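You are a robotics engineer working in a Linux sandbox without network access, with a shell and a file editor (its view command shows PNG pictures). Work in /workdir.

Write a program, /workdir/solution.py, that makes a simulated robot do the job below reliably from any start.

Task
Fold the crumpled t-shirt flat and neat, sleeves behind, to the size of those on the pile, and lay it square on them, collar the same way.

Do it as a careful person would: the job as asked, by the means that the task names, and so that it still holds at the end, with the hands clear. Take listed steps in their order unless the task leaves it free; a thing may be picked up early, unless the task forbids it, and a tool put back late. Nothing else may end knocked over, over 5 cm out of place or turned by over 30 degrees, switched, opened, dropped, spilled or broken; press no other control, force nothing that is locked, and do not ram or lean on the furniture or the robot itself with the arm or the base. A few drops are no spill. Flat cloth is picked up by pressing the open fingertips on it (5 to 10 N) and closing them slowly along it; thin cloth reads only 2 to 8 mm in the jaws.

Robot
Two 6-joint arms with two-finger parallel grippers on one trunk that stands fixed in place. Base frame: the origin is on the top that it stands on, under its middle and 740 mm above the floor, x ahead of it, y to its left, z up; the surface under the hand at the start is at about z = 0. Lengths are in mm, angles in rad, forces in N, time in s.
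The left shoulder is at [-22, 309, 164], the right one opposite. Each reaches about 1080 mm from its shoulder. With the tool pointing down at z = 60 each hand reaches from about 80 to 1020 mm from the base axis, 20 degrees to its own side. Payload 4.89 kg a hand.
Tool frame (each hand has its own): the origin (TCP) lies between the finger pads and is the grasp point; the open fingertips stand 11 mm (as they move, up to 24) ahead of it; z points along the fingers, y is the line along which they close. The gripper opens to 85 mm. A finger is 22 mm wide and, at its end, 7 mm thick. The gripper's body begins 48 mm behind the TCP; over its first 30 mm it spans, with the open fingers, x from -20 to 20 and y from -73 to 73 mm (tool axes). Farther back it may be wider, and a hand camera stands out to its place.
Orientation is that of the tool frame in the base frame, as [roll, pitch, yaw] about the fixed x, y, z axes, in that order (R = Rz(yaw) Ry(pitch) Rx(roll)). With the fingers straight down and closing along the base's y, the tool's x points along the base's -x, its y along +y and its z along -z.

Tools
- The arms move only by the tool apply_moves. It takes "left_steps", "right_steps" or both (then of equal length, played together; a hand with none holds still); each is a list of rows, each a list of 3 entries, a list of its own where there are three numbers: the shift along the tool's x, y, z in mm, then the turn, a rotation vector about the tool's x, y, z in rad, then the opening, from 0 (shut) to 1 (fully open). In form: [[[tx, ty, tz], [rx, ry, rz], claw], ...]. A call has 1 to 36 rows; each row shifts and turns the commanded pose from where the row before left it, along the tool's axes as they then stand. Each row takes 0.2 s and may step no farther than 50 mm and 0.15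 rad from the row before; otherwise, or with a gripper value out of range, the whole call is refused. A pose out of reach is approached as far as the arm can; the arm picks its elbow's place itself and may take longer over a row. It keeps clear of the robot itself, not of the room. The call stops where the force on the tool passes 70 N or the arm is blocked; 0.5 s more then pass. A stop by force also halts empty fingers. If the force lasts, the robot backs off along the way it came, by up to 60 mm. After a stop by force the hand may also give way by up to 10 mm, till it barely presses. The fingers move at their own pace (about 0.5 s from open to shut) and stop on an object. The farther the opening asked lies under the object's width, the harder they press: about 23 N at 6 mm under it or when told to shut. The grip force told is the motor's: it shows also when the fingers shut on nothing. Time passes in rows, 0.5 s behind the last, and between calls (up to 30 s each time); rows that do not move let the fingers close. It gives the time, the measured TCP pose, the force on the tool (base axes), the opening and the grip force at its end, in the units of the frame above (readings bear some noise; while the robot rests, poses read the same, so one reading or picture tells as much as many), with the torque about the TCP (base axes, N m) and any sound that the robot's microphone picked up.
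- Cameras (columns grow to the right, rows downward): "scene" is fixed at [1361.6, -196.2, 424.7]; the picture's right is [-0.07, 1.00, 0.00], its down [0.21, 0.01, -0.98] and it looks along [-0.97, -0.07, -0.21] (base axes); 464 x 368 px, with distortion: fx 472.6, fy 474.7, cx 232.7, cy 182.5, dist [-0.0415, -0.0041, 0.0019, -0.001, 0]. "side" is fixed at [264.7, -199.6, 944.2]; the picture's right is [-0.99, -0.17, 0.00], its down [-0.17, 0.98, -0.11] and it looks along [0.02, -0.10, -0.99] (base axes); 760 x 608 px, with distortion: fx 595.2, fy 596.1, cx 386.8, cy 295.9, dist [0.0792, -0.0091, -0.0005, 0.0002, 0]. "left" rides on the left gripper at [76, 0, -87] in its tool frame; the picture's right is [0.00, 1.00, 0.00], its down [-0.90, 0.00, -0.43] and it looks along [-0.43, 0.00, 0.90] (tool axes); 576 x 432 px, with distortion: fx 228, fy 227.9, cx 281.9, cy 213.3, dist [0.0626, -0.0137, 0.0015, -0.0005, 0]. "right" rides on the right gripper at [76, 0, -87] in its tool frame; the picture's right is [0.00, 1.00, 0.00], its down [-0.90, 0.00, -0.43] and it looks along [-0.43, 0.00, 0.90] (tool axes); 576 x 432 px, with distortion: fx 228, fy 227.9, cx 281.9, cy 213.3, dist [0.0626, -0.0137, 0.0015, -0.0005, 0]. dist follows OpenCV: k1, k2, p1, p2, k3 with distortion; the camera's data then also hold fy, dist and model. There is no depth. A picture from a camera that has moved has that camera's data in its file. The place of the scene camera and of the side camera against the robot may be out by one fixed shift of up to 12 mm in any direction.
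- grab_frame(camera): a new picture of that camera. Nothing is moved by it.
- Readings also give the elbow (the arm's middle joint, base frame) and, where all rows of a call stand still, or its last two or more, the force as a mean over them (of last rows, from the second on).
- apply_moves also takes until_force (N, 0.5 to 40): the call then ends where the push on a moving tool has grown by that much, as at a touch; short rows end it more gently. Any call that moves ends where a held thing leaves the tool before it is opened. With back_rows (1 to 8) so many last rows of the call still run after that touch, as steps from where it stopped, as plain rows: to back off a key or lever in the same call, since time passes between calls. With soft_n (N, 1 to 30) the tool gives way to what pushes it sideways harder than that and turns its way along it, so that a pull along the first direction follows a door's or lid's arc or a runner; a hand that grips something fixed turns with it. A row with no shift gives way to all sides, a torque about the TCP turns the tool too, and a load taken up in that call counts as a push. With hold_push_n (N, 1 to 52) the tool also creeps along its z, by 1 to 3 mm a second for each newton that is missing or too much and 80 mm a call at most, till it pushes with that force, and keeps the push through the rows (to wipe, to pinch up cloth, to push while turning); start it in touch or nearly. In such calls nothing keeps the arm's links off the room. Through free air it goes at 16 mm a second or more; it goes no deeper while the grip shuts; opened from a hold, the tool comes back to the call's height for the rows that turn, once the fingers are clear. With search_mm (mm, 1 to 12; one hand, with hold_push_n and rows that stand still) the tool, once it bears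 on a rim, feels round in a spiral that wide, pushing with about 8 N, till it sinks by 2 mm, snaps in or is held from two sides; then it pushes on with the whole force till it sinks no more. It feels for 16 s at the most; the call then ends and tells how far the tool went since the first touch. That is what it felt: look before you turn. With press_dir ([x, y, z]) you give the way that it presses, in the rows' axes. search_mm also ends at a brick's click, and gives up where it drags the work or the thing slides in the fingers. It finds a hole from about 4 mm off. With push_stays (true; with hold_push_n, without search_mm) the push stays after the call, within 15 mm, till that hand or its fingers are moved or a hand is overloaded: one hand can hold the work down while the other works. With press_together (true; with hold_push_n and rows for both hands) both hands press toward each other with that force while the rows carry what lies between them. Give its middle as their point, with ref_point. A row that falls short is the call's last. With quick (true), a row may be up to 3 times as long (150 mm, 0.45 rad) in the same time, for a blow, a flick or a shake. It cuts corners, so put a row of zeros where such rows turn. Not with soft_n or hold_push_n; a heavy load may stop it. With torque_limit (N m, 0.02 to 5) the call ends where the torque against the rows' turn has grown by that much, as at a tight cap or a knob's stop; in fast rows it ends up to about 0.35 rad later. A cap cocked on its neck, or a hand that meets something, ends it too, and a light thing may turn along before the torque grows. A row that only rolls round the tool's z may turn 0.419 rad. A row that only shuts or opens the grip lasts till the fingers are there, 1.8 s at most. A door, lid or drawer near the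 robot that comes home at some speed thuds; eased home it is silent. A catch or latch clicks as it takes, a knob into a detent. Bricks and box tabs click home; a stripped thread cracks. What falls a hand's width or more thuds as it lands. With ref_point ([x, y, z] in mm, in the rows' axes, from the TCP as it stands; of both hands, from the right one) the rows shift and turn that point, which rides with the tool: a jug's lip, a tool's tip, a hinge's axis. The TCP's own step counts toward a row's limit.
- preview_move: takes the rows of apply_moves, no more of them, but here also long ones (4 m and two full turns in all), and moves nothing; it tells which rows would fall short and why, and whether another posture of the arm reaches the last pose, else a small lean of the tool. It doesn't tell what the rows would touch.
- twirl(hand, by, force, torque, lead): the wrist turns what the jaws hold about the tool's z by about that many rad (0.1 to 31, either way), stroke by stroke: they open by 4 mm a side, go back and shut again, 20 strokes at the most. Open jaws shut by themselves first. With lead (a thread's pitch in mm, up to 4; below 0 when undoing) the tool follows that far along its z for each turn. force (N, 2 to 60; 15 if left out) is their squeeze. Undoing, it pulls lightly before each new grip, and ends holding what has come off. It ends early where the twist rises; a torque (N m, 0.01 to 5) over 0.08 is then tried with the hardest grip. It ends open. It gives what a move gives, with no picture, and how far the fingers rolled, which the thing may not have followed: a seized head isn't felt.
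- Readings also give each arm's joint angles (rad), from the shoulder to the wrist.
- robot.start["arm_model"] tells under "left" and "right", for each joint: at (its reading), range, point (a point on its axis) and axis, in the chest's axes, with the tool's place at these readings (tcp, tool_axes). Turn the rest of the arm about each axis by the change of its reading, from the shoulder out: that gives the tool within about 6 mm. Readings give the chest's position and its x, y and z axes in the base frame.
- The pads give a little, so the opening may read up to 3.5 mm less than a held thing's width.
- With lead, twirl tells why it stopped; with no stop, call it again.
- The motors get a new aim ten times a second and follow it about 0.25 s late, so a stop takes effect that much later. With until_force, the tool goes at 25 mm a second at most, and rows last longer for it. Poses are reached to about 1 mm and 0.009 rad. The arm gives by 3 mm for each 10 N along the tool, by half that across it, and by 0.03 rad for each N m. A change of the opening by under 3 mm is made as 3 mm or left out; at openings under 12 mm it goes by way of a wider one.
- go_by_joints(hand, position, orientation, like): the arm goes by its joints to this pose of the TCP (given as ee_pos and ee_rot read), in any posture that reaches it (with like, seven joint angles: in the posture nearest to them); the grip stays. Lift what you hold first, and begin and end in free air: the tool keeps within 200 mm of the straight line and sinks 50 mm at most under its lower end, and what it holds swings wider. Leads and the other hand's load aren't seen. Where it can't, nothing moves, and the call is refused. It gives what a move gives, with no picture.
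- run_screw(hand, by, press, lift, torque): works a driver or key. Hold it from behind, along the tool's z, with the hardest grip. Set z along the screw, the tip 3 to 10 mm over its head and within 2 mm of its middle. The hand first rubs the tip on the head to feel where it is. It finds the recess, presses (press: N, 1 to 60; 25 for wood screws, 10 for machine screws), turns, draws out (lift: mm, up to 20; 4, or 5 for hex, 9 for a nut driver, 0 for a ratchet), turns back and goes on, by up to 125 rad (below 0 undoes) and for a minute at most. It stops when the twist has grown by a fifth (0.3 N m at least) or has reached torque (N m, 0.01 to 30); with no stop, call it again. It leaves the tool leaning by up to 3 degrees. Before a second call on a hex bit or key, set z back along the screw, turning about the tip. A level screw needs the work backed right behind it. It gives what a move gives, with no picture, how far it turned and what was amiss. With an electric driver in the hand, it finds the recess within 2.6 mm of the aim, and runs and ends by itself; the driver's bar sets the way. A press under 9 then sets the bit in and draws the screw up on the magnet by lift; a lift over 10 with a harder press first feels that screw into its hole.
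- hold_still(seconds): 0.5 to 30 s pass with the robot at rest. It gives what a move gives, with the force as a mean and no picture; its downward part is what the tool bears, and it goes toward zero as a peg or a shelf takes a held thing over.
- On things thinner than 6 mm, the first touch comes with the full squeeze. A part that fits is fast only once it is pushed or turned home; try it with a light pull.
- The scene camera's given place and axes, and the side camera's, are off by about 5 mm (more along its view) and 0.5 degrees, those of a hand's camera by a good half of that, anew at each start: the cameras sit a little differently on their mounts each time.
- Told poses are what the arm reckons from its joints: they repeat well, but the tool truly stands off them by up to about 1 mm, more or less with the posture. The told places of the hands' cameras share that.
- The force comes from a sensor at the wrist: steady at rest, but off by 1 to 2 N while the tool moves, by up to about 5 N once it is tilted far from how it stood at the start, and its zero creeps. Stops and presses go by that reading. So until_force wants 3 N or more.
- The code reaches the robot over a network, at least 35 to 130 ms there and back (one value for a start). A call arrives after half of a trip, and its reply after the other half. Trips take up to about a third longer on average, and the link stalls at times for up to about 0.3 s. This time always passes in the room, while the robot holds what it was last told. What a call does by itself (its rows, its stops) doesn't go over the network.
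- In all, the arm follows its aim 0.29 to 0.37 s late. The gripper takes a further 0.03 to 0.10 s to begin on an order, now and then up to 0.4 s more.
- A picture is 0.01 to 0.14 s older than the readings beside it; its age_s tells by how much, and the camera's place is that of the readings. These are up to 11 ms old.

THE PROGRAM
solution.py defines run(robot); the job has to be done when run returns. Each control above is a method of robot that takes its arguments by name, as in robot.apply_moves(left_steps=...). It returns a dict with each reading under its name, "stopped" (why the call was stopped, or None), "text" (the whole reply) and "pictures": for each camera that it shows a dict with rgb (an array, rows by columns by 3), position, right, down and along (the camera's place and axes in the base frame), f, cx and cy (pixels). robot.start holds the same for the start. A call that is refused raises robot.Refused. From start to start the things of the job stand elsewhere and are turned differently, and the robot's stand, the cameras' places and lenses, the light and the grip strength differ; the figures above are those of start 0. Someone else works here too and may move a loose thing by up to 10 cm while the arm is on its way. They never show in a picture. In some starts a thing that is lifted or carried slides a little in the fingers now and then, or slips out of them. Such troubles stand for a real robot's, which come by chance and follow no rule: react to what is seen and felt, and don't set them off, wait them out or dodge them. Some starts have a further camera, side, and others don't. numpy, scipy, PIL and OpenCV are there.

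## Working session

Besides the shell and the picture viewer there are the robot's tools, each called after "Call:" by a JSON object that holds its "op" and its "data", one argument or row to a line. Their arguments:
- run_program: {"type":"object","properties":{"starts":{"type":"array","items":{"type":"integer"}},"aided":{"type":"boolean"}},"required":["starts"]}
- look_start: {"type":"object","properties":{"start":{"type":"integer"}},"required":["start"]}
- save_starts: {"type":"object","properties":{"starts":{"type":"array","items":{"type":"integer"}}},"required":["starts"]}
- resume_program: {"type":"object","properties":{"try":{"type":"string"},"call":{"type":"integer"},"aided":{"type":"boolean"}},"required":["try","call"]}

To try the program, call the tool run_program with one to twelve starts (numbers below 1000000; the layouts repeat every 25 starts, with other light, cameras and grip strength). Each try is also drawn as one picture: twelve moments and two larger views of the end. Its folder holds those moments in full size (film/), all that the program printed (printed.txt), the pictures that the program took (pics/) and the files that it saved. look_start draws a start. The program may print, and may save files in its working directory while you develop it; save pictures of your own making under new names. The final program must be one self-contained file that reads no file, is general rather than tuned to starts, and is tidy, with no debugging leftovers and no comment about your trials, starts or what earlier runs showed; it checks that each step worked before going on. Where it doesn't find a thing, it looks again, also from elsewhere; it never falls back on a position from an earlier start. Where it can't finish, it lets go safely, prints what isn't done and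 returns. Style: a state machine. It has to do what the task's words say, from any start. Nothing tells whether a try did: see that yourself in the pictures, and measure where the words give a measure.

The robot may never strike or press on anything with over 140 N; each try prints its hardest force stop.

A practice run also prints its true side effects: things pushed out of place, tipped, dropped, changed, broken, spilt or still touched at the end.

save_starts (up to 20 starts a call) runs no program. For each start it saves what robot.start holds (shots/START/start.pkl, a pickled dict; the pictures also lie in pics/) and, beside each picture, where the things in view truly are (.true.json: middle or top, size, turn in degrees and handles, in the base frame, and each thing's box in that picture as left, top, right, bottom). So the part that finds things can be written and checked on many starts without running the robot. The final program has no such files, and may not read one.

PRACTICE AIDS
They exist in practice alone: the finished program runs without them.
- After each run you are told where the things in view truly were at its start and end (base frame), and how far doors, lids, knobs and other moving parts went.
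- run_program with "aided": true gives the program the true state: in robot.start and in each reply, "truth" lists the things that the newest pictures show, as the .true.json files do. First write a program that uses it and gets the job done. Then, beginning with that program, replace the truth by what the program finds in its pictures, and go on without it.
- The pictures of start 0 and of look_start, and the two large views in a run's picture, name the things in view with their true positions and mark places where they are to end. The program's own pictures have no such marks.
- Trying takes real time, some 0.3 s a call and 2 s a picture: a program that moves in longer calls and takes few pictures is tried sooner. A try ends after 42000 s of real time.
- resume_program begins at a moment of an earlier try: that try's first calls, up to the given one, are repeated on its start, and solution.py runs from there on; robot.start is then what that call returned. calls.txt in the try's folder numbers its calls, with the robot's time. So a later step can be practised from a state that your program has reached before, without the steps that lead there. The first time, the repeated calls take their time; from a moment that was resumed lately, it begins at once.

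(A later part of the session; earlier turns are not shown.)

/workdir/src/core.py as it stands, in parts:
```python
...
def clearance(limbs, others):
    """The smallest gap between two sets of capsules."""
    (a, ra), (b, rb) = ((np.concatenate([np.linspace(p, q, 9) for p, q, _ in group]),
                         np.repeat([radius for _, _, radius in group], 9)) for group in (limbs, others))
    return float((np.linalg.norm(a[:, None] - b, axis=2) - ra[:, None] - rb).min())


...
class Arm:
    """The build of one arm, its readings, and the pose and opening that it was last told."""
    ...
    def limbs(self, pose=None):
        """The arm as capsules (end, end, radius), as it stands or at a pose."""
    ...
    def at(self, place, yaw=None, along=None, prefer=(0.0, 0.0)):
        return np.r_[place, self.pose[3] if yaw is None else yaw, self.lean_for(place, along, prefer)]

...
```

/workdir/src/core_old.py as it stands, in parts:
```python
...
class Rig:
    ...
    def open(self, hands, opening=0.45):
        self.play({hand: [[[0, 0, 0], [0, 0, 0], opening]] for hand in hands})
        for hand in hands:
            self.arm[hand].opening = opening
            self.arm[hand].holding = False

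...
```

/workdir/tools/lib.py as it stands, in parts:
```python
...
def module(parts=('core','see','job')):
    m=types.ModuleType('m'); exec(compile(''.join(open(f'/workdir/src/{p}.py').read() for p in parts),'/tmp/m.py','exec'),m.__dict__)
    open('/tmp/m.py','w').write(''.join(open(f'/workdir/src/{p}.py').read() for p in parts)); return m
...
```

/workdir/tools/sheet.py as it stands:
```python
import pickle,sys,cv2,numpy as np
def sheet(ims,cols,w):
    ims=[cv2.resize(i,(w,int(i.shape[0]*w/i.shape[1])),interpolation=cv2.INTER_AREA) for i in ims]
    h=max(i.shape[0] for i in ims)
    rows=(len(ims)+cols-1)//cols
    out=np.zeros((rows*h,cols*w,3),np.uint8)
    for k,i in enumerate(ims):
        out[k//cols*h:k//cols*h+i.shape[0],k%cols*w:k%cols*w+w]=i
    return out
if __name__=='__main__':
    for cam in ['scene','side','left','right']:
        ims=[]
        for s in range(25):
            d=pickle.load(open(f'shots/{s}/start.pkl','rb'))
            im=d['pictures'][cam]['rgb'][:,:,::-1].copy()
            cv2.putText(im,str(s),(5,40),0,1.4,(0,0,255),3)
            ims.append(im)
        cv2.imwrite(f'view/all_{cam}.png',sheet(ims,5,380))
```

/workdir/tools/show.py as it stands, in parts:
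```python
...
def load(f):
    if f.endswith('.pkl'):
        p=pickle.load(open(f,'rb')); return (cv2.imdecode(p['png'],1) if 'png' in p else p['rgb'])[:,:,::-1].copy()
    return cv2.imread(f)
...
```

```bash
cd /workdir; cat src/dev.py src/e5.py tools/mock.py tools/lib.py tools/show.py
```

```text
import pickle, time
class Enough(Exception): pass
class DevRobot:
    def __init__(s,robot):
        s.r=robot; s.start=robot.start; s.Refused=robot.Refused; s.t0=time.time(); s.f=open('log.txt','w'); s.n=0; s.last=dict(robot.start); s.tag=''; s.calls=0
    def log(s,*a): print(*a,file=s.f,flush=True)
    def shirt(s):
        t=[t for t in (s.last.get('truth') or []) if 'neck' in t]
        return t[0] if t else None
    def apply_moves(s,**kw):
        rep=s.r.apply_moves(**kw); s.calls+=1
        s.last.update({k:v for k,v in rep.items() if k!='truth'})
        n=max(len(v) for k,v in kw.items() if k.endswith('steps'))
        f=lambda v:'['+' '.join('%.0f'%x for x in v)+']'
        g=lambda v:'['+' '.join('%.1f'%x for x in v)+']'
        s.log(f"#{s.calls} [{time.time()-s.t0:5.0f}] t={rep['time']} {s.tag} n={n} {'push' if 'hold_push_n' in kw else ''}",*[f"{h[0].upper()}{f(rep[h+'_ee_pos'])} w{rep[h+'_width']} F{g(rep[h+'_contact_force'])}" for h in HANDS], 'STOP '+rep['stopped'][:90] if rep['stopped'] else '')
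        known=('time','left_','right_','chest','left joints','right joints','stops so far','stopped in')
        extra=[l for l in rep['text'].split('\n') if l and not l.startswith(known)]
        if extra: s.log('     text:',' | '.join(extra)[:500])
        return rep
    def grab_frame(s,camera):
        rep=s.r.grab_frame(camera=camera); s.calls+=1
        if rep.get('truth'): s.last['truth']=rep['truth']
        s.n+=1
        p=dict(rep['pictures'][camera]); p['state']={k:v for k,v in s.last.items() if k not in('pictures','text')}; p['camera']=camera
        p['png']=cv2.imencode('.png',np.asarray(p.pop('rgb')))[1]
        pickle.dump(p,open(f'p{s.n:03d}_{s.tag}_{camera}.pkl','wb'))
        t=s.shirt()
        s.log(f"#{s.calls} pic {s.n} {camera} {s.tag}",([[round(x) for x in c] for c in t['own_corners']+[t['neck']]],t['lies_open']) if t and rep.get('truth') else '')
        return rep
    def __getattr__(s,name):
        def call(**kw):
            s.calls+=1
            return getattr(s.r,name)(**kw)
        return call

def dev_top(plan,marks=(),label='',box=(0,620,-900,480),scale=1.0):
    im=np.clip(plan.colour*[215,208,190],0,255).astype('u1')
    i0,i1=[int((x-plan.LOW[0])/2) for x in box[:2]]; j0,j1=[int((y-plan.LOW[1])/2) for y in box[2:]]
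    im=im[i0:i1,j0:j1][::-1,::-1,::-1].copy()
    def px(p): return (int(((box[3]-p[1])/2-0.5)*scale),int(((box[1]-p[0])/2-0.5)*scale))
    for x in range(-300,1000,100):
        for y in range(-1100,800,100): cv2.circle(im,px((x,y)),1,(0,0,255),-1)
    for m in marks:
        if isinstance(m[0],str):
            cv2.circle(im,px(m[1]),3,m[2],1); cv2.putText(im,m[0],(px(m[1])[0]+4,px(m[1])[1]-3),0,0.4,m[2],1)
        else: cv2.polylines(im,[np.array([px(q) for q in m[0]])],True,m[1],1)
    cv2.putText(im,label,(4,14),0,0.45,(255,0,255),1)
    return im

STATES=('find_pile','survey','draw_out','lay_rope','take_tail','take_side','spread','fold_far_side','take_shoulders','stack','inspect','recover','tuck_in','restack','adjust')
def instrument(job,r,limit=1e9):
    count=[0]
    def wrapped(name,f):
        def g():
            r.tag=name
            if r.last.get('time',0)>limit and name in('draw_out','take_side'): raise Enough()
            r.log('--',name,'at call',r.calls); sight=job.sight
            nxt=f()
            if name in('survey','take_shoulders','take_tail','inspect') and job.sight is not None and job.sight is not sight:
                count[0]+=1; mk=[]; lab=f"{count[0]} t={r.last.get('time')} {name}>{getattr(nxt,'tag',None)}"
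                t=r.shirt()
                if t: mk+=[(n,c,(0,255,255)) for n,c in zip(['HR','HL','SL','SR','N'],t['own_corners']+[t['neck']])]
                lay=job.lay
                if name=='survey' and lay:
                    O=FLAT.corners; O=np.concatenate([np.linspace(a,b,20) for a,b in zip(O,np.roll(O,-1,0))])
                    mk.append(([lay.place(p) for p in O],(0,255,0)))
                    lab+=f' mis {lay.misfit:.2f} lw {lay.lies_lengthwise()} up {lay.face_up()} cr {lay.crease_at(50):.0f} {lay.crease_at(640):.0f}'
                    r.log('   halves',lay.halves.round(2).tolist())
                if getattr(nxt,'tag','')=='take_side': mk+=[(f'{q.point[0]:.0f},{q.point[1]:.0f}',q.place,(255,255,255)) for q in job.grips]
                if getattr(nxt,'tag','')=='draw_out': mk.append(('tip',job.tip,(255,255,255)))
                if name=='take_shoulders':
                    s=job.strip; lab+=f' w {s.width:.0f} l {s.length:.0f} bulge {s.bulge:.0f} mis {s.misfit:.1f}'
                    mk.append((s.frame.world(Outline(s.width,s.length).corners[:,::-1]),(0,255,0)))
                if job.pile: mk.append((job.pile.frame.world(Outline(job.pile.width,job.pile.length).corners[:,::-1]),(0,128,255)))
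                r.log('  ',lab); cv2.imwrite(f'v{count[0]:02d}.jpg',dev_top(job.sight.plan,mk,lab))
            if name in('find_pile','take_shoulders') and job.pile:
                p=job.pile; r.log('   pile',p.frame.world([p.length/2,0]).round(),round(math.degrees(heading(p.frame.along)),1),round(p.width),round(p.length),'top',job.pile_top,'edge',job.edge)
            return nxt
        g.tag=name
        return g
    for name in STATES:
        if hasattr(job,name): setattr(job,name,wrapped(name,getattr(job,name)))
LAY={(309,-197):0,(304,-154):1,(289,-202):2,(281,-151):3,(270,-202):4,(284,-181):5,(298,-200):6,(241,-172):7,(286,-156):8,(326,-277):9,(274,-186):10,(296,-235):11,(338,-174):12,(284,-185):13,(244,-181):14,(261,-191):15,(275,-183):16,(286,-202):17,(322,-139):18,(305,-229):19,(340,-270):20,(293,-207):21,(346,-225):22,(314,-205):23,(260,-186):24}
def layout(r):
    c=r.shirt()['centre']; return LAY[min(LAY,key=lambda k:dist(k,c))]

def run(robot):
    r=DevRobot(robot); L=layout(r); r.log('layout',L,time.ctime())
    job=Job(r)
    job.END_LEAN=[(0,0),(-0.2,-0.7)][L//2%2]
    job.strip_is_neat=lambda: True
    def hanging():
        for c in ('right','left','side','scene'): r.grab_frame(camera=c)
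    job.hanging=hanging
    inspect=job.inspect
    def inspect2():
        inspect(); r.grab_frame(camera='side'); r.grab_frame(camera='scene')
    job.inspect=inspect2
    if L<9:
        first=job.best_tip
        def tip():
            job.best_tip=first
            c=r.shirt()['own_corners'][L%2]
            return job.pinch_pose('right',np.array(c[:2]),0.0)
        job.best_tip=tip
    instrument(job,r,limit=105)
    try: job.run()
    except (Enough,GiveUp) as e: r.log('END',repr(e))
    except Exception:
        import traceback; r.log(traceback.format_exc()); print('crash')
    r.log(time.ctime())
"""Stand-in for the robot: kinematics, clearances and a paper-like cloth."""
import sys,pickle,json,os,numpy as np,importlib.util,cv2,math
sys.path.insert(0,'/workdir/tools')
from kin import Kin
from scipy.spatial.transform import Rotation as Rot
from scipy.spatial import cKDTree
SIDE=np.array([(0,17),(45,12),(78,0),(93,18),(206,68),(365,185),(277,307),(236,283),(236,660)],float)
POLY=np.r_[SIDE,SIDE[:0:-1]*[-1,1]]
G=np.stack(np.meshgrid(np.arange(-366,367,3.),np.arange(0,661,3.)),-1).reshape(-1,2)
G=G[[cv2.pointPolygonTest(POLY.astype('f4'),tuple(map(float,p)),False)>=0 for p in G]]
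def nrm(v): return v/np.linalg.norm(v)
class Mock:
    class Refused(Exception): pass
    def __init__(s,n,m):
        d=pickle.load(open(f'/workdir/shots/{n}/start.pkl','rb')); s.start=d; s.m=m; s.rng=np.random.default_rng(n)
        d['truth']=json.load(open(f'/workdir/shots/{n}/pics/000_side.true.json'))['things']
        s.K={h:Kin(d['arm_model'][h],np.array(d['chest position'])) for h in('left','right')}
        s.q={h:s.K[h].at.copy() for h in s.K}; s.p={h:np.array(d[h+'_ee_pos']) for h in s.K}; s.R={h:Rot.from_euler('xyz',d[h+'_ee_rot']).as_matrix() for h in s.K}
        s.w={h:85. for h in s.K}; s.t=0; s.arms={h:m.Arm(h,d) for h in s.K}
        t=[t for t in d['truth'] if 'neck' in t][0]
        s.P=np.array(t['centre'][:2])+(G-[0,330])*[.5,.55]; s.hold={}; s.top={}; s.face=0; s.pile=np.array([161,244 if n%25 in(9,20) else 294.]); s.f={h:np.zeros(3) for h in s.K}
    def rep(s,stopped=None):
        r={'stopped':stopped,'text':'','time':round(s.t,1),'pictures':{}}
        for h in s.K:
            r[h+'_ee_pos']=s.p[h].round(1).tolist(); r[h+'_ee_rot']=Rot.from_matrix(s.R[h]).as_euler('xyz').tolist()
            q=s.q[h]; r[h+'_joint angles']=[q[0],q[1],0,*q[2:]]; r[h+'_contact_force']=s.f[h].tolist(); r[h+'_width']=s.w[h]
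        return r
    def cloth(s):
        hs=list(s.hold)
        if len(hs)==1 and s.top[hs[0]]>700:
            h=hs[0]; d=np.linalg.norm(G-G[s.hold[h]],axis=1); e=G[d.argmax()]-G[s.hold[h]]; c=(G-G[s.hold[h]])@nrm(e[::-1]*[1,-1])
            s.P=s.p[h][:2]+np.c_[c*0.25,d-170]; s.face=0
        if len(hs)==2:
            a,b=G[s.hold['left']],G[s.hold['right']]; A,B=s.p['left'][:2],s.p['right'][:2]
            T=max(0,np.linalg.norm(A-B)-np.linalg.norm(a-b)+20)*0.15; u=np.r_[nrm(A-B),0]; s.f={'left':-T*u,'right':T*u}
            e=nrm(a-b); E=nrm(A-B); c=(G-b)@(e[::-1]*[1,-1])
            if np.linalg.norm(A-B)<300 and min(s.top.values())>500:
                u=np.where(abs(G[:,0])>143,np.sign(G[:,0])*286-G[:,0],G[:,0]); v=np.where(G[:,1]>372,744-G[:,1],G[:,1])
                s.P=(A+B)/2+np.c_[v-a[1]-12,u]; s.face=1
            elif min(s.top.values())>400:
                s.P=(A+B)/2+np.outer((G-(a+b)/2)@e,E)+np.outer(abs(c)-30,E[::-1]*[1,-1]); s.face=-np.sign(a[0])
            elif min(s.top.values())>45 and max(s.top.values())<200 and s.p['left'][2]<60:
                g=nrm(np.array([s.P[G[:,0]==0][0]-s.P[G[:,0]==0][-1]])[0]); n=g[::-1]*[1,-1]
                mid=(s.at+B)/2@n-11; d=s.P0@n-mid; s.P=s.P0-2*np.outer(np.maximum(d,0),n)
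        else: s.f={h:np.zeros(3) for h in s.K}
    def apply_moves(s,**kw):
        k=3 if kw.get('quick') else 1
        ns=[len(kw[h+'_steps']) for h in s.K if h+'_steps' in kw]; assert len(set(ns))==1 and 1<=ns[0]<=36
        s.t+=0.2*ns[0]+0.8+(1 if 'hold_push_n' in kw else 0)
        bad={h:[] for h in s.K}; near=(999,); pole=(999,); stopped=None
        for i in range(ns[0]):
            for h in s.K:
                if h+'_steps' not in kw: continue
                d,rv,o=kw[h+'_steps'][i]
                assert np.linalg.norm(d)<=50*k+1e-6 and np.linalg.norm(rv)<=0.15*k and 0<=o<=1,(d,rv,o)
                s.p[h]=s.p[h]+s.R[h]@d; s.R[h]=s.R[h]@Rot.from_rotvec(rv).as_matrix()
                if o>0: s.hold.pop(h,None)
                elif 'hold_push_n' in kw:
                    dd=np.linalg.norm(s.P-s.p[h][:2],axis=1)
                    if dd.min()<10:
                        c=np.flatnonzero(dd<dd.min()+2.5); s.hold[h]=c[np.argmin(abs(G[c,0]))]; s.top[h]=0; s.at=s.p['right'][:2].copy(); s.P0=s.P.copy()
                s.w[h]=round(o*85,1) if o>0 else 3.0*(h in s.hold)
                if h in s.hold: s.top[h]=max(s.top[h],s.p[h][2])
                s.q[h],e=s.K[h].ik(s.p[h],s.R[h],s.q[h])
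                W=s.p[h]-242*s.R[h][:,2]; rr=np.linalg.norm((W-s.K[h].pt[0])[:2])
                if e>2 or rr<np.interp(s.p[h][2],[300,600],[258,170]) or abs(np.sin(s.q[h][4]))<0.25: bad[h].append((s.p[h].round().tolist(),round(e),round(rr),s.q[h].round(2).tolist()))
                if 'until_force' in kw and s.p[h][2]<59: stopped='touch'
            r=s.rep()
            for a in s.arms.values(): a.read(r)
            L={h:a.limbs() for h,a in s.arms.items()}
            near=min(near,(round(s.m.clearance(L['left'],L['right'])),i,s.p['left'].round().tolist(),s.p['right'].round().tolist()))
            for h in L: pole=min(pole,(round(s.m.clearance(L[h],[(np.array([0,0,0.]),np.array([0,0,60.]),45),(np.array([-60,0,105.]),np.array([45,0,105.]),33),(np.array([0,0,100.]),np.array([-120,0,800.]),18)])),h,s.p[h].round().tolist()))
            if stopped: break
        s.cloth()
        for h in s.K:
            if bad[h]: print('  REACH',round(s.t),s.dev.tag,h,len(bad[h]),bad[h][0],bad[h][-1])
        if near[0]<40: print('  ARMS',round(s.t),s.dev.tag,near)
        if pole[0]<25: print('  POLE',round(s.t),s.dev.tag,pole)
        return s.rep(stopped)
    def grab_frame(s,camera):
        p=dict(s.start['pictures'][camera])
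        if camera in s.K:
            R=s.R[camera]; p['position']=s.p[camera]+R@[76,0,-87]; p['right']=R@[0,1,0]; p['down']=R@[-.903,0,-.43]; p['along']=R@[-.43,0,.903]; p['dist']=np.zeros(5)
            v,u=np.mgrid[:432,:576]; ray=((u-p['cx'])/p['f'])[...,None]*p['right']+((v-p['cy'])/p.get('fy',p['f']))[...,None]*p['down']+p['along']
            def px(P): return np.round((np.asarray(P)[...,::-1]+[1200,400])/2).astype('i4')
            tex=np.full((700,1100,3),(205,198,178),'u1'); m=np.zeros((700,1100),'u1'); q=np.clip(px(s.P),0,[1099,699]); m[q[:,1],q[:,0]]=1
            tex[cv2.morphologyEx(m,cv2.MORPH_CLOSE,np.ones((4,4),'u1'))>0]=(58,92,145)
            if s.face>0:
                q=np.clip(px(s.P[(abs(abs(G[:,0])-70)<45)&(abs(G[:,1]-200)<12)]),0,[1099,699]); m[:]=0; m[q[:,1],q[:,0]]=1; tex[cv2.dilate(m,np.ones((2,2),'u1'))>0]=(200,200,200)
            tex[475:]=(120,125,128)
            pl=np.zeros((700,1100),'u1'); cv2.fillPoly(pl,[px(s.pile+s.m.Outline(290,384).corners[:,::-1]-[12,0])],1)
            def hit(z):
                P=p['position']-ray*((p['position'][2]-z)/np.minimum(ray[...,2:],-1e-3)); return ((P[...,1]+1200)/2).astype('f4'),((P[...,0]+400)/2).astype('f4')
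            p['rgb']=cv2.remap(tex,*hit(4),1,borderValue=(120,125,128)); p['rgb'][cv2.remap(pl,*hit(29),0)>0]=(58,92,145)
        r=s.rep(); r['pictures']={camera:p}
        t=dict([t for t in s.start['truth'] if 'neck' in t][0]); at=lambda u,v:[*s.P[np.linalg.norm(G-[u,v],axis=1).argmin()],5]
        t['own_corners']=[at(-230,655),at(230,655),at(360,185),at(-360,185)]; t['neck']=at(0,18); r['truth']=[t]; return r
    def preview_move(s,**kw): return {'text':'every row is in reach'}
    def hold_still(s,seconds): s.t+=seconds; return s.rep()
if __name__=='__main__':
    spec=importlib.util.spec_from_file_location('solution','/workdir/solution.py'); m=importlib.util.module_from_spec(spec); spec.loader.exec_module(m)
    for n in sys.argv[1:]:
        os.system(f'rm -rf /tmp/mock{n}; mkdir -p /tmp/mock{n}'); os.chdir(f'/tmp/mock{n}')
        r=Mock(int(n),m); r.dev=type('D',(),{'tag':''})
        if hasattr(m,'DevRobot'):
            init=getattr(m,'_init',m.DevRobot.__init__); m._init=init
            def new(self,robot): init(self,robot); robot.dev=self
            m.DevRobot.__init__=new
        m.run(r); print('start',n,'sim time',round(r.t))
import sys,pickle,glob,cv2,re,types,time,numpy as np
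sys.path.insert(0,'/workdir/tools')
from sheet import sheet
def module(parts=('core','see','job')):
    m=types.ModuleType('m'); exec(compile(''.join(open(f'/workdir/src/{p}.py').read() for p in parts),'/tmp/m.py','exec'),m.__dict__)
    open('/tmp/m.py','w').write(''.join(open(f'/workdir/src/{p}.py').read() for p in parts)); return m
def loadp(f):
    p=pickle.load(open(f,'rb'))
    if 'png' in p: p['rgb']=cv2.imdecode(p['png'],1)
    return p
def loadview(f,mod):
    p=loadp(f); st=p['state']
    arms={h:mod.Arm(h,st) for h in mod.HANDS}
    v=mod.View(p,p['camera'],arms); v.state=st; v.arms=arms
    return v
def top(plan,marks=(),scale=1.0,label='',box=(0,620,-900,250),gain=1.0,im=None):
    im=np.clip(plan.colour*[215,208,190]*gain,0,255).astype('u1') if im is None else im
    i0,i1=[int((x-plan.LOW[0])/2) for x in box[:2]]; j0,j1=[int((y-plan.LOW[1])/2) for y in box[2:]]
    im=im[i0:i1,j0:j1][::-1,::-1,::-1].copy()
    im=cv2.resize(im,None,fx=scale,fy=scale,interpolation=cv2.INTER_AREA if scale<1 else cv2.INTER_CUBIC)
    def px(p): return (int(((box[3]-p[1])/2-0.5)*scale),int(((box[1]-p[0])/2-0.5)*scale))
    for x in range(-300,1000,100):
        for y in range(-1100,800,100): cv2.circle(im,px((x,y)),1,(0,0,255),-1)
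        cv2.putText(im,str(x),(2,px((x,0))[1]+3),0,0.33,(0,200,255),1)
    for y in range(-1100,800,100): cv2.putText(im,str(y),(px((0,y))[0]-12,im.shape[0]-3),0,0.33,(0,200,255),1)
    for m in marks:
        if isinstance(m[0],str):
            c=m[2] if len(m)>2 else (0,255,255)
            cv2.circle(im,px(m[1]),3,c,1); cv2.putText(im,m[0],(px(m[1])[0]+4,px(m[1])[1]-3),0,0.4,c,1)
        else:
            cv2.polylines(im,[np.array([px(q) for q in m[0]])],True,m[1],1)
    cv2.putText(im,label,(30,14),0,0.5,(255,0,255),1)
    return im
def truthmarks(st):
    t=[t for t in (st.get('truth') or []) if 'neck' in t]
    if not t: return []
    return [(n,c) for n,c in zip(['HR','HL','SL','SR','N'],t[0]['own_corners']+[t[0]['neck']])]
def laymarks(m,lay):
    O=m.FLAT.corners; O=np.concatenate([np.linspace(a,b,20) for a,b in zip(O,np.roll(O,-1,0))])
    return [([lay.place(p) for p in O],(0,255,0))]
import sys,glob,pickle,cv2,numpy as np
sys.path.insert(0,'/workdir/tools')
from sheet import sheet
def load(f):
    if f.endswith('.pkl'):
        p=pickle.load(open(f,'rb')); return (cv2.imdecode(p['png'],1) if 'png' in p else p['rgb'])[:,:,::-1].copy()
    return cv2.imread(f)
if __name__=='__main__':
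    cols=int(sys.argv[1]); w=int(sys.argv[2]); ims=[]
    for f in sys.argv[3:]:
        im=load(f); im=cv2.resize(im,(w,int(im.shape[0]*w/im.shape[1])),interpolation=cv2.INTER_AREA if im.shape[1]>w else cv2.INTER_CUBIC)
        t=f.split('/'); cv2.putText(im,(t[1] if len(t)>2 else '')+' '+t[-1][:-4],(3,14),0,0.45,(0,0,255),1); ims.append(im)
    cv2.imwrite('/workdir/view/a.png',sheet(ims,cols,w))
```

```bash
cd /workdir; cat src/core.py src/see.py src/job.py src/dev.py src/e5.py > solution.py; python3 tools/mock.py 0; cat /tmp/mock0/log.txt | cut -c1-170; cat tools/kin.py
```

```text
  POLE 14 draw_out (14, 'right', [193.0, -19.0, 32.0])
  POLE 16 draw_out (14, 'right', [193.0, -19.0, 32.0])
  ARMS 61 survey (-30, 3, [225.0, -78.0, 260.0], [238.0, -633.0, 260.0])
  POLE 73 spread (20, 'left', [125.0, -85.0, 37.0])
  POLE 74 spread (20, 'left', [125.0, -85.0, 37.0])
  ARMS 76 survey (-40, 3, [198.0, -83.0, 260.0], [258.0, -628.0, 260.0])
  ARMS 97 take_shoulders (32, 5, [150.0, -86.0, 219.0], [356.0, -129.0, 219.0])
  POLE 97 take_shoulders (20, 'left', [125.0, -87.0, 44.0])
  ARMS 99 take_shoulders (36, 0, [125.0, -87.0, 32.0], [360.0, -54.0, 32.0])
  POLE 99 take_shoulders (21, 'left', [125.0, -87.0, 32.0])
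  ARMS 104 stack (32, 2, [165.0, -87.0, 150.0], [400.0, -54.0, 150.0])
  ARMS 112 stack (-24, 17, [230.0, 412.0, 73.0], [230.0, 176.0, 73.0])
  ARMS 113 stack (-24, 0, [230.0, 412.0, 73.0], [230.0, 176.0, 73.0])
  ARMS 116 inspect (-24, 0, [230.0, 412.0, 85.0], [230.0, 176.0, 85.0])
start 0 sim time 116
layout 0 Mon Dec 28 21:58:35 2026
-- find_pile at call 0
#1 [    0] t=1.6 find_pile n=4  L[300 -80 560] w85.0 F[0.0 0.0 0.0] R[330 -580 560] w85.0 F[0.0 0.0 0.0] 
#2 pic 1 left find_pile ([[194, -19, 5], [424, -19, 5], [489, -276, 5], [129, -276, 5], [309, -369, 5]], 0.3)
#3 pic 2 right find_pile ([[194, -19, 5], [424, -19, 5], [489, -276, 5], [129, -276, 5], [309, -369, 5]], 0.3)
#4 [    1] t=3.6 find_pile n=6  L[394 279 130] w85.0 F[0.0 0.0 0.0] R[330 -580 560] w85.0 F[0.0 0.0 0.0] 
#5 [    1] t=6.2 find_pile n=9  L[394 279 50] w85.0 F[0.0 0.0 0.0] R[330 -580 560] w85.0 F[0.0 0.0 0.0] STOP touch
#6 [    1] t=8.4 find_pile n=7  L[374 289 530] w85.0 F[0.0 0.0 0.0] R[330 -580 560] w85.0 F[0.0 0.0 0.0] 
#7 pic 3 left find_pile ([[194, -19, 5], [424, -19, 5], [489, -276, 5], [129, -276, 5], [309, -369, 5]], 0.3)
   pile [[347. 294.]] -0.0 291 375 top 31.0 edge 552.0
-- survey at call 7
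#8 [    1] t=10.0 survey n=4  L[300 -80 560] w85.0 F[0.0 0.0 0.0] R[330 -580 560] w85.0 F[0.0 0.0 0.0] 
#9 pic 4 left survey ([[194, -19, 5], [424, -19, 5], [489, -276, 5], [129, -276, 5], [309, -369, 5]], 0.3)
#10 pic 5 right survey ([[194, -19, 5], [424, -19, 5], [489, -276, 5], [129, -276, 5], [309, -369, 5]], 0.3)
   1 t=10.0 survey>draw_out
-- draw_out at call 10
#11 [    2] t=12.2 draw_out n=7  L[420 230 420] w85.0 F[0.0 0.0 0.0] R[194 -19 300] w85.0 F[0.0 0.0 0.0] 
#12 [    2] t=14.2 draw_out n=6  L[420 230 420] w85.0 F[0.0 0.0 0.0] R[194 -19 32] w35.7 F[0.0 0.0 0.0] 
#13 [    2] t=16.2 draw_out n=1 push L[420 230 420] w85.0 F[0.0 0.0 0.0] R[194 -19 32] w3.0 F[0.0 0.0 0.0] 
-- lay_rope at call 13
#14 [    2] t=19.4 lay_rope n=12  L[420 230 420] w85.0 F[0.0 0.0 0.0] R[410 -70 860] w3.0 F[0.0 0.0 0.0] 
#15 [    2] t=23.6 lay_rope n=17  L[420 230 420] w85.0 F[0.0 0.0 0.0] R[400 -760 130] w3.0 F[0.0 0.0 0.0] 
-- take_tail at call 15
#16 [    2] t=25.2 take_tail n=4  L[300 -80 560] w85.0 F[0.0 0.0 0.0] R[400 -760 130] w3.0 F[0.0 0.0 0.0] 
#17 pic 6 left take_tail ([[400, -926, 5], [328, -471, 5], [400, -180, 5], [512, -447, 5], [489, -257, 5]], 0.3)
#18 [    2] t=27.8 take_tail n=9  L[416 -212 32] w35.7 F[0.0 0.0 0.0] R[400 -760 130] w3.0 F[0.0 0.0 0.0] 
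#19 [    2] t=29.8 take_tail n=1 push L[416 -212 32] w3.0 F[-0.0 -0.0 -0.0] R[400 -760 130] w3.0 F[0.0 0.0 0.0] 
-- spread at call 19
#20 [    2] t=32.6 spread n=10  L[607 9 570] w3.0 F[0.0 -0.0 -0.0] R[607 -609 570] w3.0 F[-0.0 0.0 0.0] 
#21 [    2] t=33.6 spread n=1  L[607 33 570] w3.0 F[0.0 -0.0 -0.0] R[607 -633 570] w3.0 F[-0.0 0.0 0.0] 
#22 [    2] t=34.6 spread n=1  L[607 57 570] w3.0 F[0.0 -2.2 -0.0] R[607 -657 570] w3.0 F[-0.0 2.2 0.0] 
#23 [    2] t=35.6 spread n=1  L[607 81 570] w3.0 F[0.0 -9.4 -0.0] R[607 -681 570] w3.0 F[-0.0 9.4 0.0] 
#24 [    2] t=40.0 spread n=18  L[172 49 37] w3.0 F[0.0 -8.7 -0.0] R[172 -708 37] w3.0 F[-0.0 8.7 0.0] 
#25 [    2] t=41.0 spread n=1  L[172 49 37] w35.7 F[0.0 0.0 0.0] R[172 -708 37] w35.7 F[0.0 0.0 0.0] 
-- survey at call 25
#26 [    2] t=43.6 survey n=9  L[300 -80 560] w35.7 F[0.0 0.0 0.0] R[330 -580 560] w35.7 F[0.0 0.0 0.0] 
#27 pic 7 left survey ([[142, -694, 5], [464, -362, 5], [218, 56, 5], [568, -460, 5], [437, -85, 5]], 0.3)
#28 pic 8 right survey ([[142, -694, 5], [464, -362, 5], [218, 56, 5], [568, -460, 5], [437, -85, 5]], 0.3)
   halves [[0.8, 25.0, 401.0], [0.8, 25.0, 400.0]]
   2 t=43.6 survey>take_side mis 0.06 lw False up False cr 384 221
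-- take_side at call 28
#29 [    4] t=47.0 take_side n=13  L[505 -218 32] w35.7 F[0.0 0.0 0.0] R[172 -642 32] w35.7 F[0.0 0.0 0.0] 
#30 [    4] t=49.0 take_side n=1 push L[505 -218 32] w3.0 F[-0.0 -0.0 -0.0] R[172 -642 32] w3.0 F[0.0 0.0 0.0] 
-- spread at call 30
#31 [    4] t=51.8 spread n=10  L[607 -55 570] w3.0 F[-0.0 -0.0 -0.0] R[607 -605 570] w3.0 F[0.0 0.0 0.0] 
#32 [    4] t=52.8 spread n=1  L[607 -31 570] w3.0 F[-0.0 -5.7 -0.0] R[607 -629 570] w3.0 F[0.0 5.7 0.0] 
#33 [    4] t=57.2 spread n=18  L[172 -77 37] w3.0 F[-0.0 -5.0 -0.0] R[172 -670 37] w3.0 F[0.0 5.0 0.0] 
#34 [    4] t=58.2 spread n=1  L[172 -77 37] w35.7 F[0.0 0.0 0.0] R[172 -670 37] w35.7 F[0.0 0.0 0.0] 
-- survey at call 34
#35 [    4] t=60.8 survey n=9  L[300 -80 560] w35.7 F[0.0 0.0 0.0] R[330 -580 560] w35.7 F[0.0 0.0 0.0] 
#36 pic 9 left survey ([[201, -682, 5], [544, -658, 5], [649, -184, 5], [354, -221, 5], [281, -34, 5]], 0.3)
#37 pic 10 right survey ([[201, -682, 5], [544, -658, 5], [649, -184, 5], [354, -221, 5], [281, -34, 5]], 0.3)
   halves [[-0.05, 151.0, 351.0], [-0.05, 151.0, 351.0]]
   3 t=60.8 survey>take_side mis 0.05 lw True up True cr 135 167
-- take_side at call 37
#38 [    5] t=63.6 take_side n=10  L[427 -71 32] w35.7 F[0.0 0.0 0.0] R[456 -646 32] w35.7 F[0.0 0.0 0.0] 
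#39 [    5] t=65.6 take_side n=1 push L[427 -71 32] w3.0 F[0.2 -3.4 -0.0] R[456 -646 32] w3.0 F[-0.2 3.4 0.0] 
-- spread at call 39
#40 [    5] t=68.2 spread n=9  L[607 -36 570] w3.0 F[-0.0 -5.2 -0.0] R[607 -624 570] w3.0 F[0.0 5.2 0.0] 
#41 [    6] t=72.8 spread n=19  L[125 -85 37] w3.0 F[0.6 -4.4 -0.0] R[206 -662 37] w3.0 F[-0.6 4.4 0.0] 
#42 [    6] t=73.8 spread n=1  L[125 -85 37] w35.7 F[0.0 0.0 0.0] R[206 -662 37] w35.7 F[0.0 0.0 0.0] 
-- survey at call 42
#43 [    6] t=76.4 survey n=9  L[300 -80 560] w35.7 F[0.0 0.0 0.0] R[330 -580 560] w35.7 F[0.0 0.0 0.0] 
#44 pic 11 left survey ([[547, -627, 5], [267, -667, 5], [330, -185, 5], [609, -146, 5], [229, -30, 5]], 0.3)
#45 pic 12 right survey ([[547, -627, 5], [267, -667, 5], [330, -185, 5], [609, -146, 5], [229, -30, 5]], 0.3)
   halves [[-0.01, 136.0, 350.0], [-0.01, 136.0, 350.0]]
   4 t=76.4 survey>fold_far_side mis 0.06 lw True up False cr 134 138
-- fold_far_side at call 45
#46 [    7] t=79.2 fold_far_side n=10  L[526 -120 32] w35.7 F[0.0 0.0 0.0] R[523 -611 32] w35.7 F[0.0 0.0 0.0] 
#47 [    7] t=81.2 fold_far_side n=1 push L[526 -120 32] w3.0 F[-0.0 -2.9 -0.0] R[523 -611 32] w3.0 F[0.0 2.9 0.0] 
#48 [    7] t=84.8 fold_far_side n=14  L[292 -153 40] w3.0 F[0.8 -2.8 -0.0] R[431 -624 40] w3.0 F[-0.8 2.8 0.0] 
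#49 [    7] t=85.8 fold_far_side n=1  L[292 -153 40] w35.7 F[0.0 0.0 0.0] R[431 -624 40] w35.7 F[0.0 0.0 0.0] 
-- take_shoulders at call 49
#50 [    7] t=88.4 take_shoulders n=9  L[300 -80 560] w35.7 F[0.0 0.0 0.0] R[330 -580 560] w35.7 F[0.0 0.0 0.0] 
#51 pic 13 left take_shoulders ([[391, -649, 5], [267, -667, 5], [330, -185, 5], [198, -204, 5], [229, -30, 5]], 0.3)
#52 pic 14 right take_shoulders ([[391, -649, 5], [267, -667, 5], [330, -185, 5], [198, -204, 5], [229, -30, 5]], 0.3)
#53 [    8] t=90.4 take_shoulders n=6  L[392 277 130] w35.7 F[0.0 0.0 0.0] R[330 -580 560] w35.7 F[0.0 0.0 0.0] 
#54 [    8] t=92.4 take_shoulders n=6  L[372 287 530] w35.7 F[0.0 0.0 0.0] R[330 -580 560] w35.7 F[0.0 0.0 0.0] 
#55 pic 15 left take_shoulders ([[391, -649, 5], [267, -667, 5], [330, -185, 5], [198, -204, 5], [229, -30, 5]], 0.3)
#56 [    8] t=94.0 take_shoulders n=4  L[300 -80 560] w35.7 F[0.0 0.0 0.0] R[330 -580 560] w35.7 F[0.0 0.0 0.0] 
#57 [    8] t=97.0 take_shoulders n=11  L[125 -87 32] w35.7 F[0.0 0.0 0.0] R[360 -54 32] w35.7 F[0.0 0.0 0.0] 
#58 [    8] t=99.0 take_shoulders n=1 push L[125 -87 32] w3.0 F[3.4 0.5 -0.0] R[360 -54 32] w3.0 F[-3.4 -0.5 0.0] 
   5 t=99.0 take_shoulders>stack w 289 l 655 bulge 2 mis 0.8
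   pile [[347. 294.]] -0.0 291 375 top 31.0 edge 552.0
-- stack at call 58
#59 [    8] t=103.8 stack n=20  L[264 412 665] w3.0 F[-0.0 -3.4 -0.0] R[264 176 665] w3.0 F[0.0 3.4 0.0] 
#60 pic 16 right stack ([[282, 239, 5], [282, 349, 5], [378, 220, 5], [378, 368, 5], [210, 294, 5]], 0.3)
#61 pic 17 left stack ([[282, 239, 5], [282, 349, 5], [378, 220, 5], [378, 368, 5], [210, 294, 5]], 0.3)
#62 pic 18 side stack ([[282, 239, 5], [282, 349, 5], [378, 220, 5], [378, 368, 5], [210, 294, 5]], 0.3)
#63 pic 19 scene stack ([[282, 239, 5], [282, 349, 5], [378, 220, 5], [378, 368, 5], [210, 294, 5]], 0.3)
#64 [    9] t=107.4 stack n=14  L[559 412 356] w3.0 F[-0.0 -3.4 -0.0] R[559 176 356] w3.0 F[0.0 3.4 0.0] 
#65 pic 20 right stack ([[577, 239, 5], [577, 349, 5], [673, 220, 5], [673, 368, 5], [505, 294, 5]], 0.3)
#66 pic 21 left stack ([[577, 239, 5], [577, 349, 5], [673, 220, 5], [673, 368, 5], [505, 294, 5]], 0.3)
#67 pic 22 side stack ([[577, 239, 5], [577, 349, 5], [673, 220, 5], [673, 368, 5], [505, 294, 5]], 0.3)
#68 pic 23 scene stack ([[577, 239, 5], [577, 349, 5], [673, 220, 5], [673, 368, 5], [505, 294, 5]], 0.3)
#69 [    9] t=111.8 stack n=18  L[230 412 73] w3.0 F[-0.0 -3.4 -0.0] R[230 176 73] w3.0 F[0.0 3.4 0.0] 
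#70 [    9] t=112.8 stack n=1  L[230 412 73] w35.7 F[0.0 0.0 0.0] R[230 176 73] w35.7 F[0.0 0.0 0.0] 
-- inspect at call 70
#71 [    9] t=115.8 inspect n=11  L[366 274 530] w35.7 F[0.0 0.0 0.0] R[380 -640 330] w35.7 F[0.0 0.0 0.0] 
#72 pic 24 left inspect ([[248, 239, 5], [248, 349, 5], [344, 220, 5], [344, 368, 5], [176, 294, 5]], 0.3)
#73 pic 25 side inspect ([[248, 239, 5], [248, 349, 5], [344, 220, 5], [344, 368, 5], [176, 294, 5]], 0.3)
#74 pic 26 scene inspect ([[248, 239, 5], [248, 349, 5], [344, 220, 5], [344, 368, 5], [176, 294, 5]], 0.3)
Mon Dec 28 21:58:45 2026
import numpy as np,pickle
from scipy.spatial.transform import Rotation as Rot
def down(yaw=0.0,pitch=0.0,roll=0.0):
    return (Rot.from_euler('z',yaw)*Rot.from_euler('y',-pitch)*Rot.from_euler('x',roll)).as_matrix()@np.diag([-1.,1,-1])
class Kin:
    def __init__(s,m,chest):
        idx=[0,1,3,4,5,6]
        s.at=np.array(m['at'])[idx]; s.rng=np.array(m['range'])[idx]; s.pt=np.array(m['point'])[idx]+chest; s.ax=np.array(m['axis'])[idx]
        s.ax/=np.linalg.norm(s.ax,axis=1)[:,None]
        s.tcp=np.array(m['tcp'])+chest; s.R=np.array(m['tool_axes']).T
    def fk(s,q):
        R=np.eye(3); t=np.zeros(3); P=[];A=[]
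        for i in range(6):
            P.append(R@s.pt[i]+t); A.append(R@s.ax[i])
            r=Rot.from_rotvec(s.ax[i]*(q[i]-s.at[i])).as_matrix()
            t=t+R@(s.pt[i]-r@s.pt[i]); R=R@r
        return R@s.tcp+t,R@s.R,np.array(P),np.array(A)
    def ik(s,p,R,q=None):
        q=s.at.copy() if q is None else q.copy()
        for it in range(100):
            pp,RR,P,A=s.fk(q)
            e=np.r_[p-pp,300*Rot.from_matrix(R@RR.T).as_rotvec()]
            if np.linalg.norm(e)<0.5: break
            J=np.r_[np.cross(A,pp-P).T,300*A.T]
            dq=J.T@np.linalg.solve(J@J.T+100*np.eye(6),e)
            q=np.clip(q+dq*min(1,0.3/np.abs(dq).max()),s.rng[:,0],s.rng[:,1])
        return q,np.linalg.norm(e)
d=pickle.load(open('/workdir/shots/0/start.pkl','rb'))
K={h:Kin(d['arm_model'][h],np.array(d['chest position'])) for h in ('left','right')}
def zmax(h,x,y,R):
    q=None;best=None
    for z in range(100,1300,20):
        q,e=K[h].ik(np.array([x,y,z],float),R,q)
        if e<2 and q[2]>0.3: best=z
        elif best: break
    return best
if __name__=='__main__':
    for pitch in (0,0.5,1.0,1.57):
        print('pitch',pitch)
        for x in (200,350,500,650,800):
            print(x,'R',[zmax('right',x,y,down(0,pitch)) for y in (-800,-600,-400,-200,0,200,400)],'L',[zmax('left',x,y,down(0,pitch)) for y in (-600,-400,-200,0,200,400)])
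```

View /workdir/start0/pics/000_scene.png

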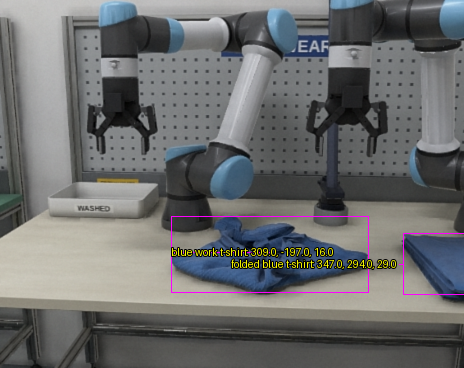

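View /workdir/start0/pics/000_side.png

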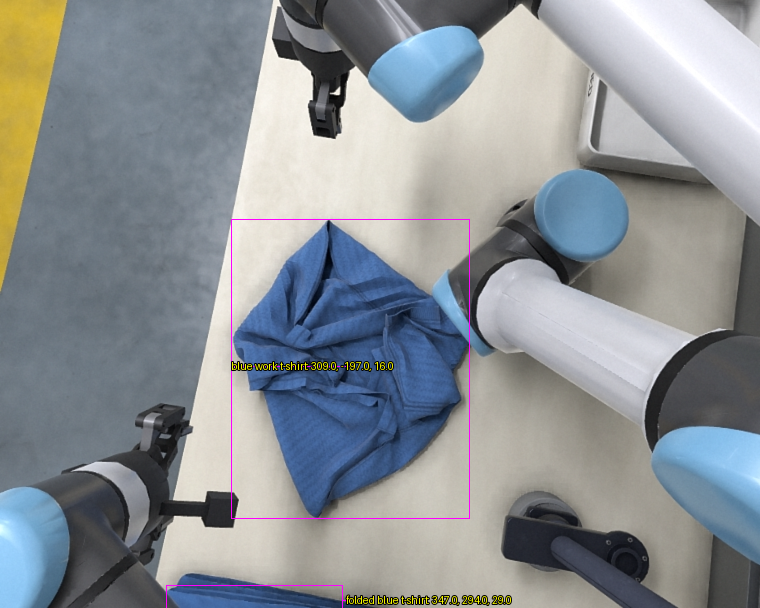

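```bash
cd /workdir; cat > tools/t10.py <<'E'
import sys; sys.path.insert(0,'tools')
from lib import *
m=module(); d=pickle.load(open('shots/0/start.pkl','rb'))
L,R=m.Arm('left',d),m.Arm('right',d); L.width=R.width=3
def detail(a,b):
    c=[(round(m.clearance([x],[y])),i,j) for i,x in enumerate(a) for j,y in enumerate(b)]; return sorted(c)[:2]
for y0 in (294,244):
  for x,z in ((230,73),(245,180),(280,280)):
    for pl in ((0,0),(-0.2,-0.7),(-0.3,-0.3)):
        l=L.at([x,y0+118,z],-m.QUARTER,None,pl)
        print(y0,x,z,l[4:].round(2),[(pr,detail(L.limbs(l),R.limbs(R.at([x,y0-118,z],-m.QUARTER,None,pr)))[0]) for pr in ((0.3,0),(0,0),(0,0.3),(0.2,0.4))])
        r=R.at([x,y0-118,z],m.QUARTER,None,(0,0.3))
E
python3 tools/t10.py
```

```text
294 230 73 [-0.48  0.  ] [((0.3, 0), (-24, 1, 8)), ((0, 0), (2, 1, 8)), ((0, 0.3), (14, 1, 8)), ((0.2, 0.4), (3, 1, 8))]
294 230 73 [-0.32 -0.72] [((0.3, 0), (-11, 1, 8)), ((0, 0), (-7, 1, 8)), ((0, 0.3), (23, 1, 8)), ((0.2, 0.4), (31, 1, 8))]
294 230 73 [-0.44 -0.36] [((0.3, 0), (-39, 1, 8)), ((0, 0), (-22, 1, 8)), ((0, 0.3), (2, 1, 8)), ((0.2, 0.4), (2, 1, 8))]
294 245 180 [-0.4   0.08] [((0.3, 0), (27, 1, 9)), ((0, 0), (43, 1, 9)), ((0, 0.3), (54, 1, 9)), ((0.2, 0.4), (46, 1, 9))]
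294 245 180 [-0.24 -0.72] [((0.3, 0), (-36, 2, 7)), ((0, 0), (17, 2, 8)), ((0, 0.3), (32, 2, 8)), ((0.2, 0.4), (22, 2, 8))]
294 245 180 [-0.4  -0.28] [((0.3, 0), (25, 1, 8)), ((0, 0), (42, 1, 8)), ((0, 0.3), (57, 1, 10)), ((0.2, 0.4), (52, 2, 8))]
294 280 280 [-0.28  0.  ] [((0.3, 0), (86, 6, 7)), ((0, 0), (80, 7, 8)), ((0, 0.3), (111, 7, 8)), ((0.2, 0.4), (116, 2, 9))]
294 280 280 [-0.2 -0.7] [((0.3, 0), (-4, 3, 6)), ((0, 0), (43, 3, 6)), ((0, 0.3), (65, 2, 9)), ((0.2, 0.4), (55, 3, 7))]
294 280 280 [-0.3 -0.3] [((0.3, 0), (68, 3, 5)), ((0, 0), (87, 2, 9)), ((0, 0.3), (96, 2, 9)), ((0.2, 0.4), (87, 2, 9))]
244 230 73 [-0.4   0.16] [((0.3, 0), (35, 1, 8)), ((0, 0), (59, 1, 8)), ((0, 0.3), (73, 1, 8)), ((0.2, 0.4), (62, 1, 8))]
244 230 73 [-0.44 -0.72] [((0.3, 0), (14, 1, 8)), ((0, 0), (22, 1, 8)), ((0, 0.3), (51, 1, 8)), ((0.2, 0.4), (56, 1, 8))]
244 230 73 [-0.48 -0.32] [((0.3, 0), (0, 1, 8)), ((0, 0), (18, 1, 8)), ((0, 0.3), (41, 1, 8)), ((0.2, 0.4), (39, 1, 8))]
244 245 180 [-0.36  0.08] [((0.3, 0), (73, 1, 8)), ((0, 0), (74, 7, 8)), ((0, 0.3), (99, 1, 9)), ((0.2, 0.4), (93, 1, 9))]
244 245 180 [-0.36 -0.72] [((0.3, 0), (24, 2, 7)), ((0, 0), (56, 2, 8)), ((0, 0.3), (76, 2, 8)), ((0.2, 0.4), (68, 2, 8))]
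244 245 180 [-0.44 -0.28] [((0.3, 0), (52, 1, 8)), ((0, 0), (70, 1, 8)), ((0, 0.3), (94, 1, 9)), ((0.2, 0.4), (90, 1, 9))]
244 280 280 [-0.2   0.12] [((0.3, 0), (74, 7, 8)), ((0, 0), (68, 7, 8)), ((0, 0.3), (95, 7, 8)), ((0.2, 0.4), (110, 7, 8))]
244 280 280 [-0.2 -0.7] [((0.3, 0), (44, 3, 6)), ((0, 0), (93, 3, 6)), ((0, 0.3), (108, 2, 9)), ((0.2, 0.4), (104, 2, 9))]
244 280 280 [-0.3 -0.3] [((0.3, 0), (112, 7, 8)), ((0, 0), (106, 7, 8)), ((0, 0.3), (137, 7, 8)), ((0.2, 0.4), (138, 2, 9))]
```

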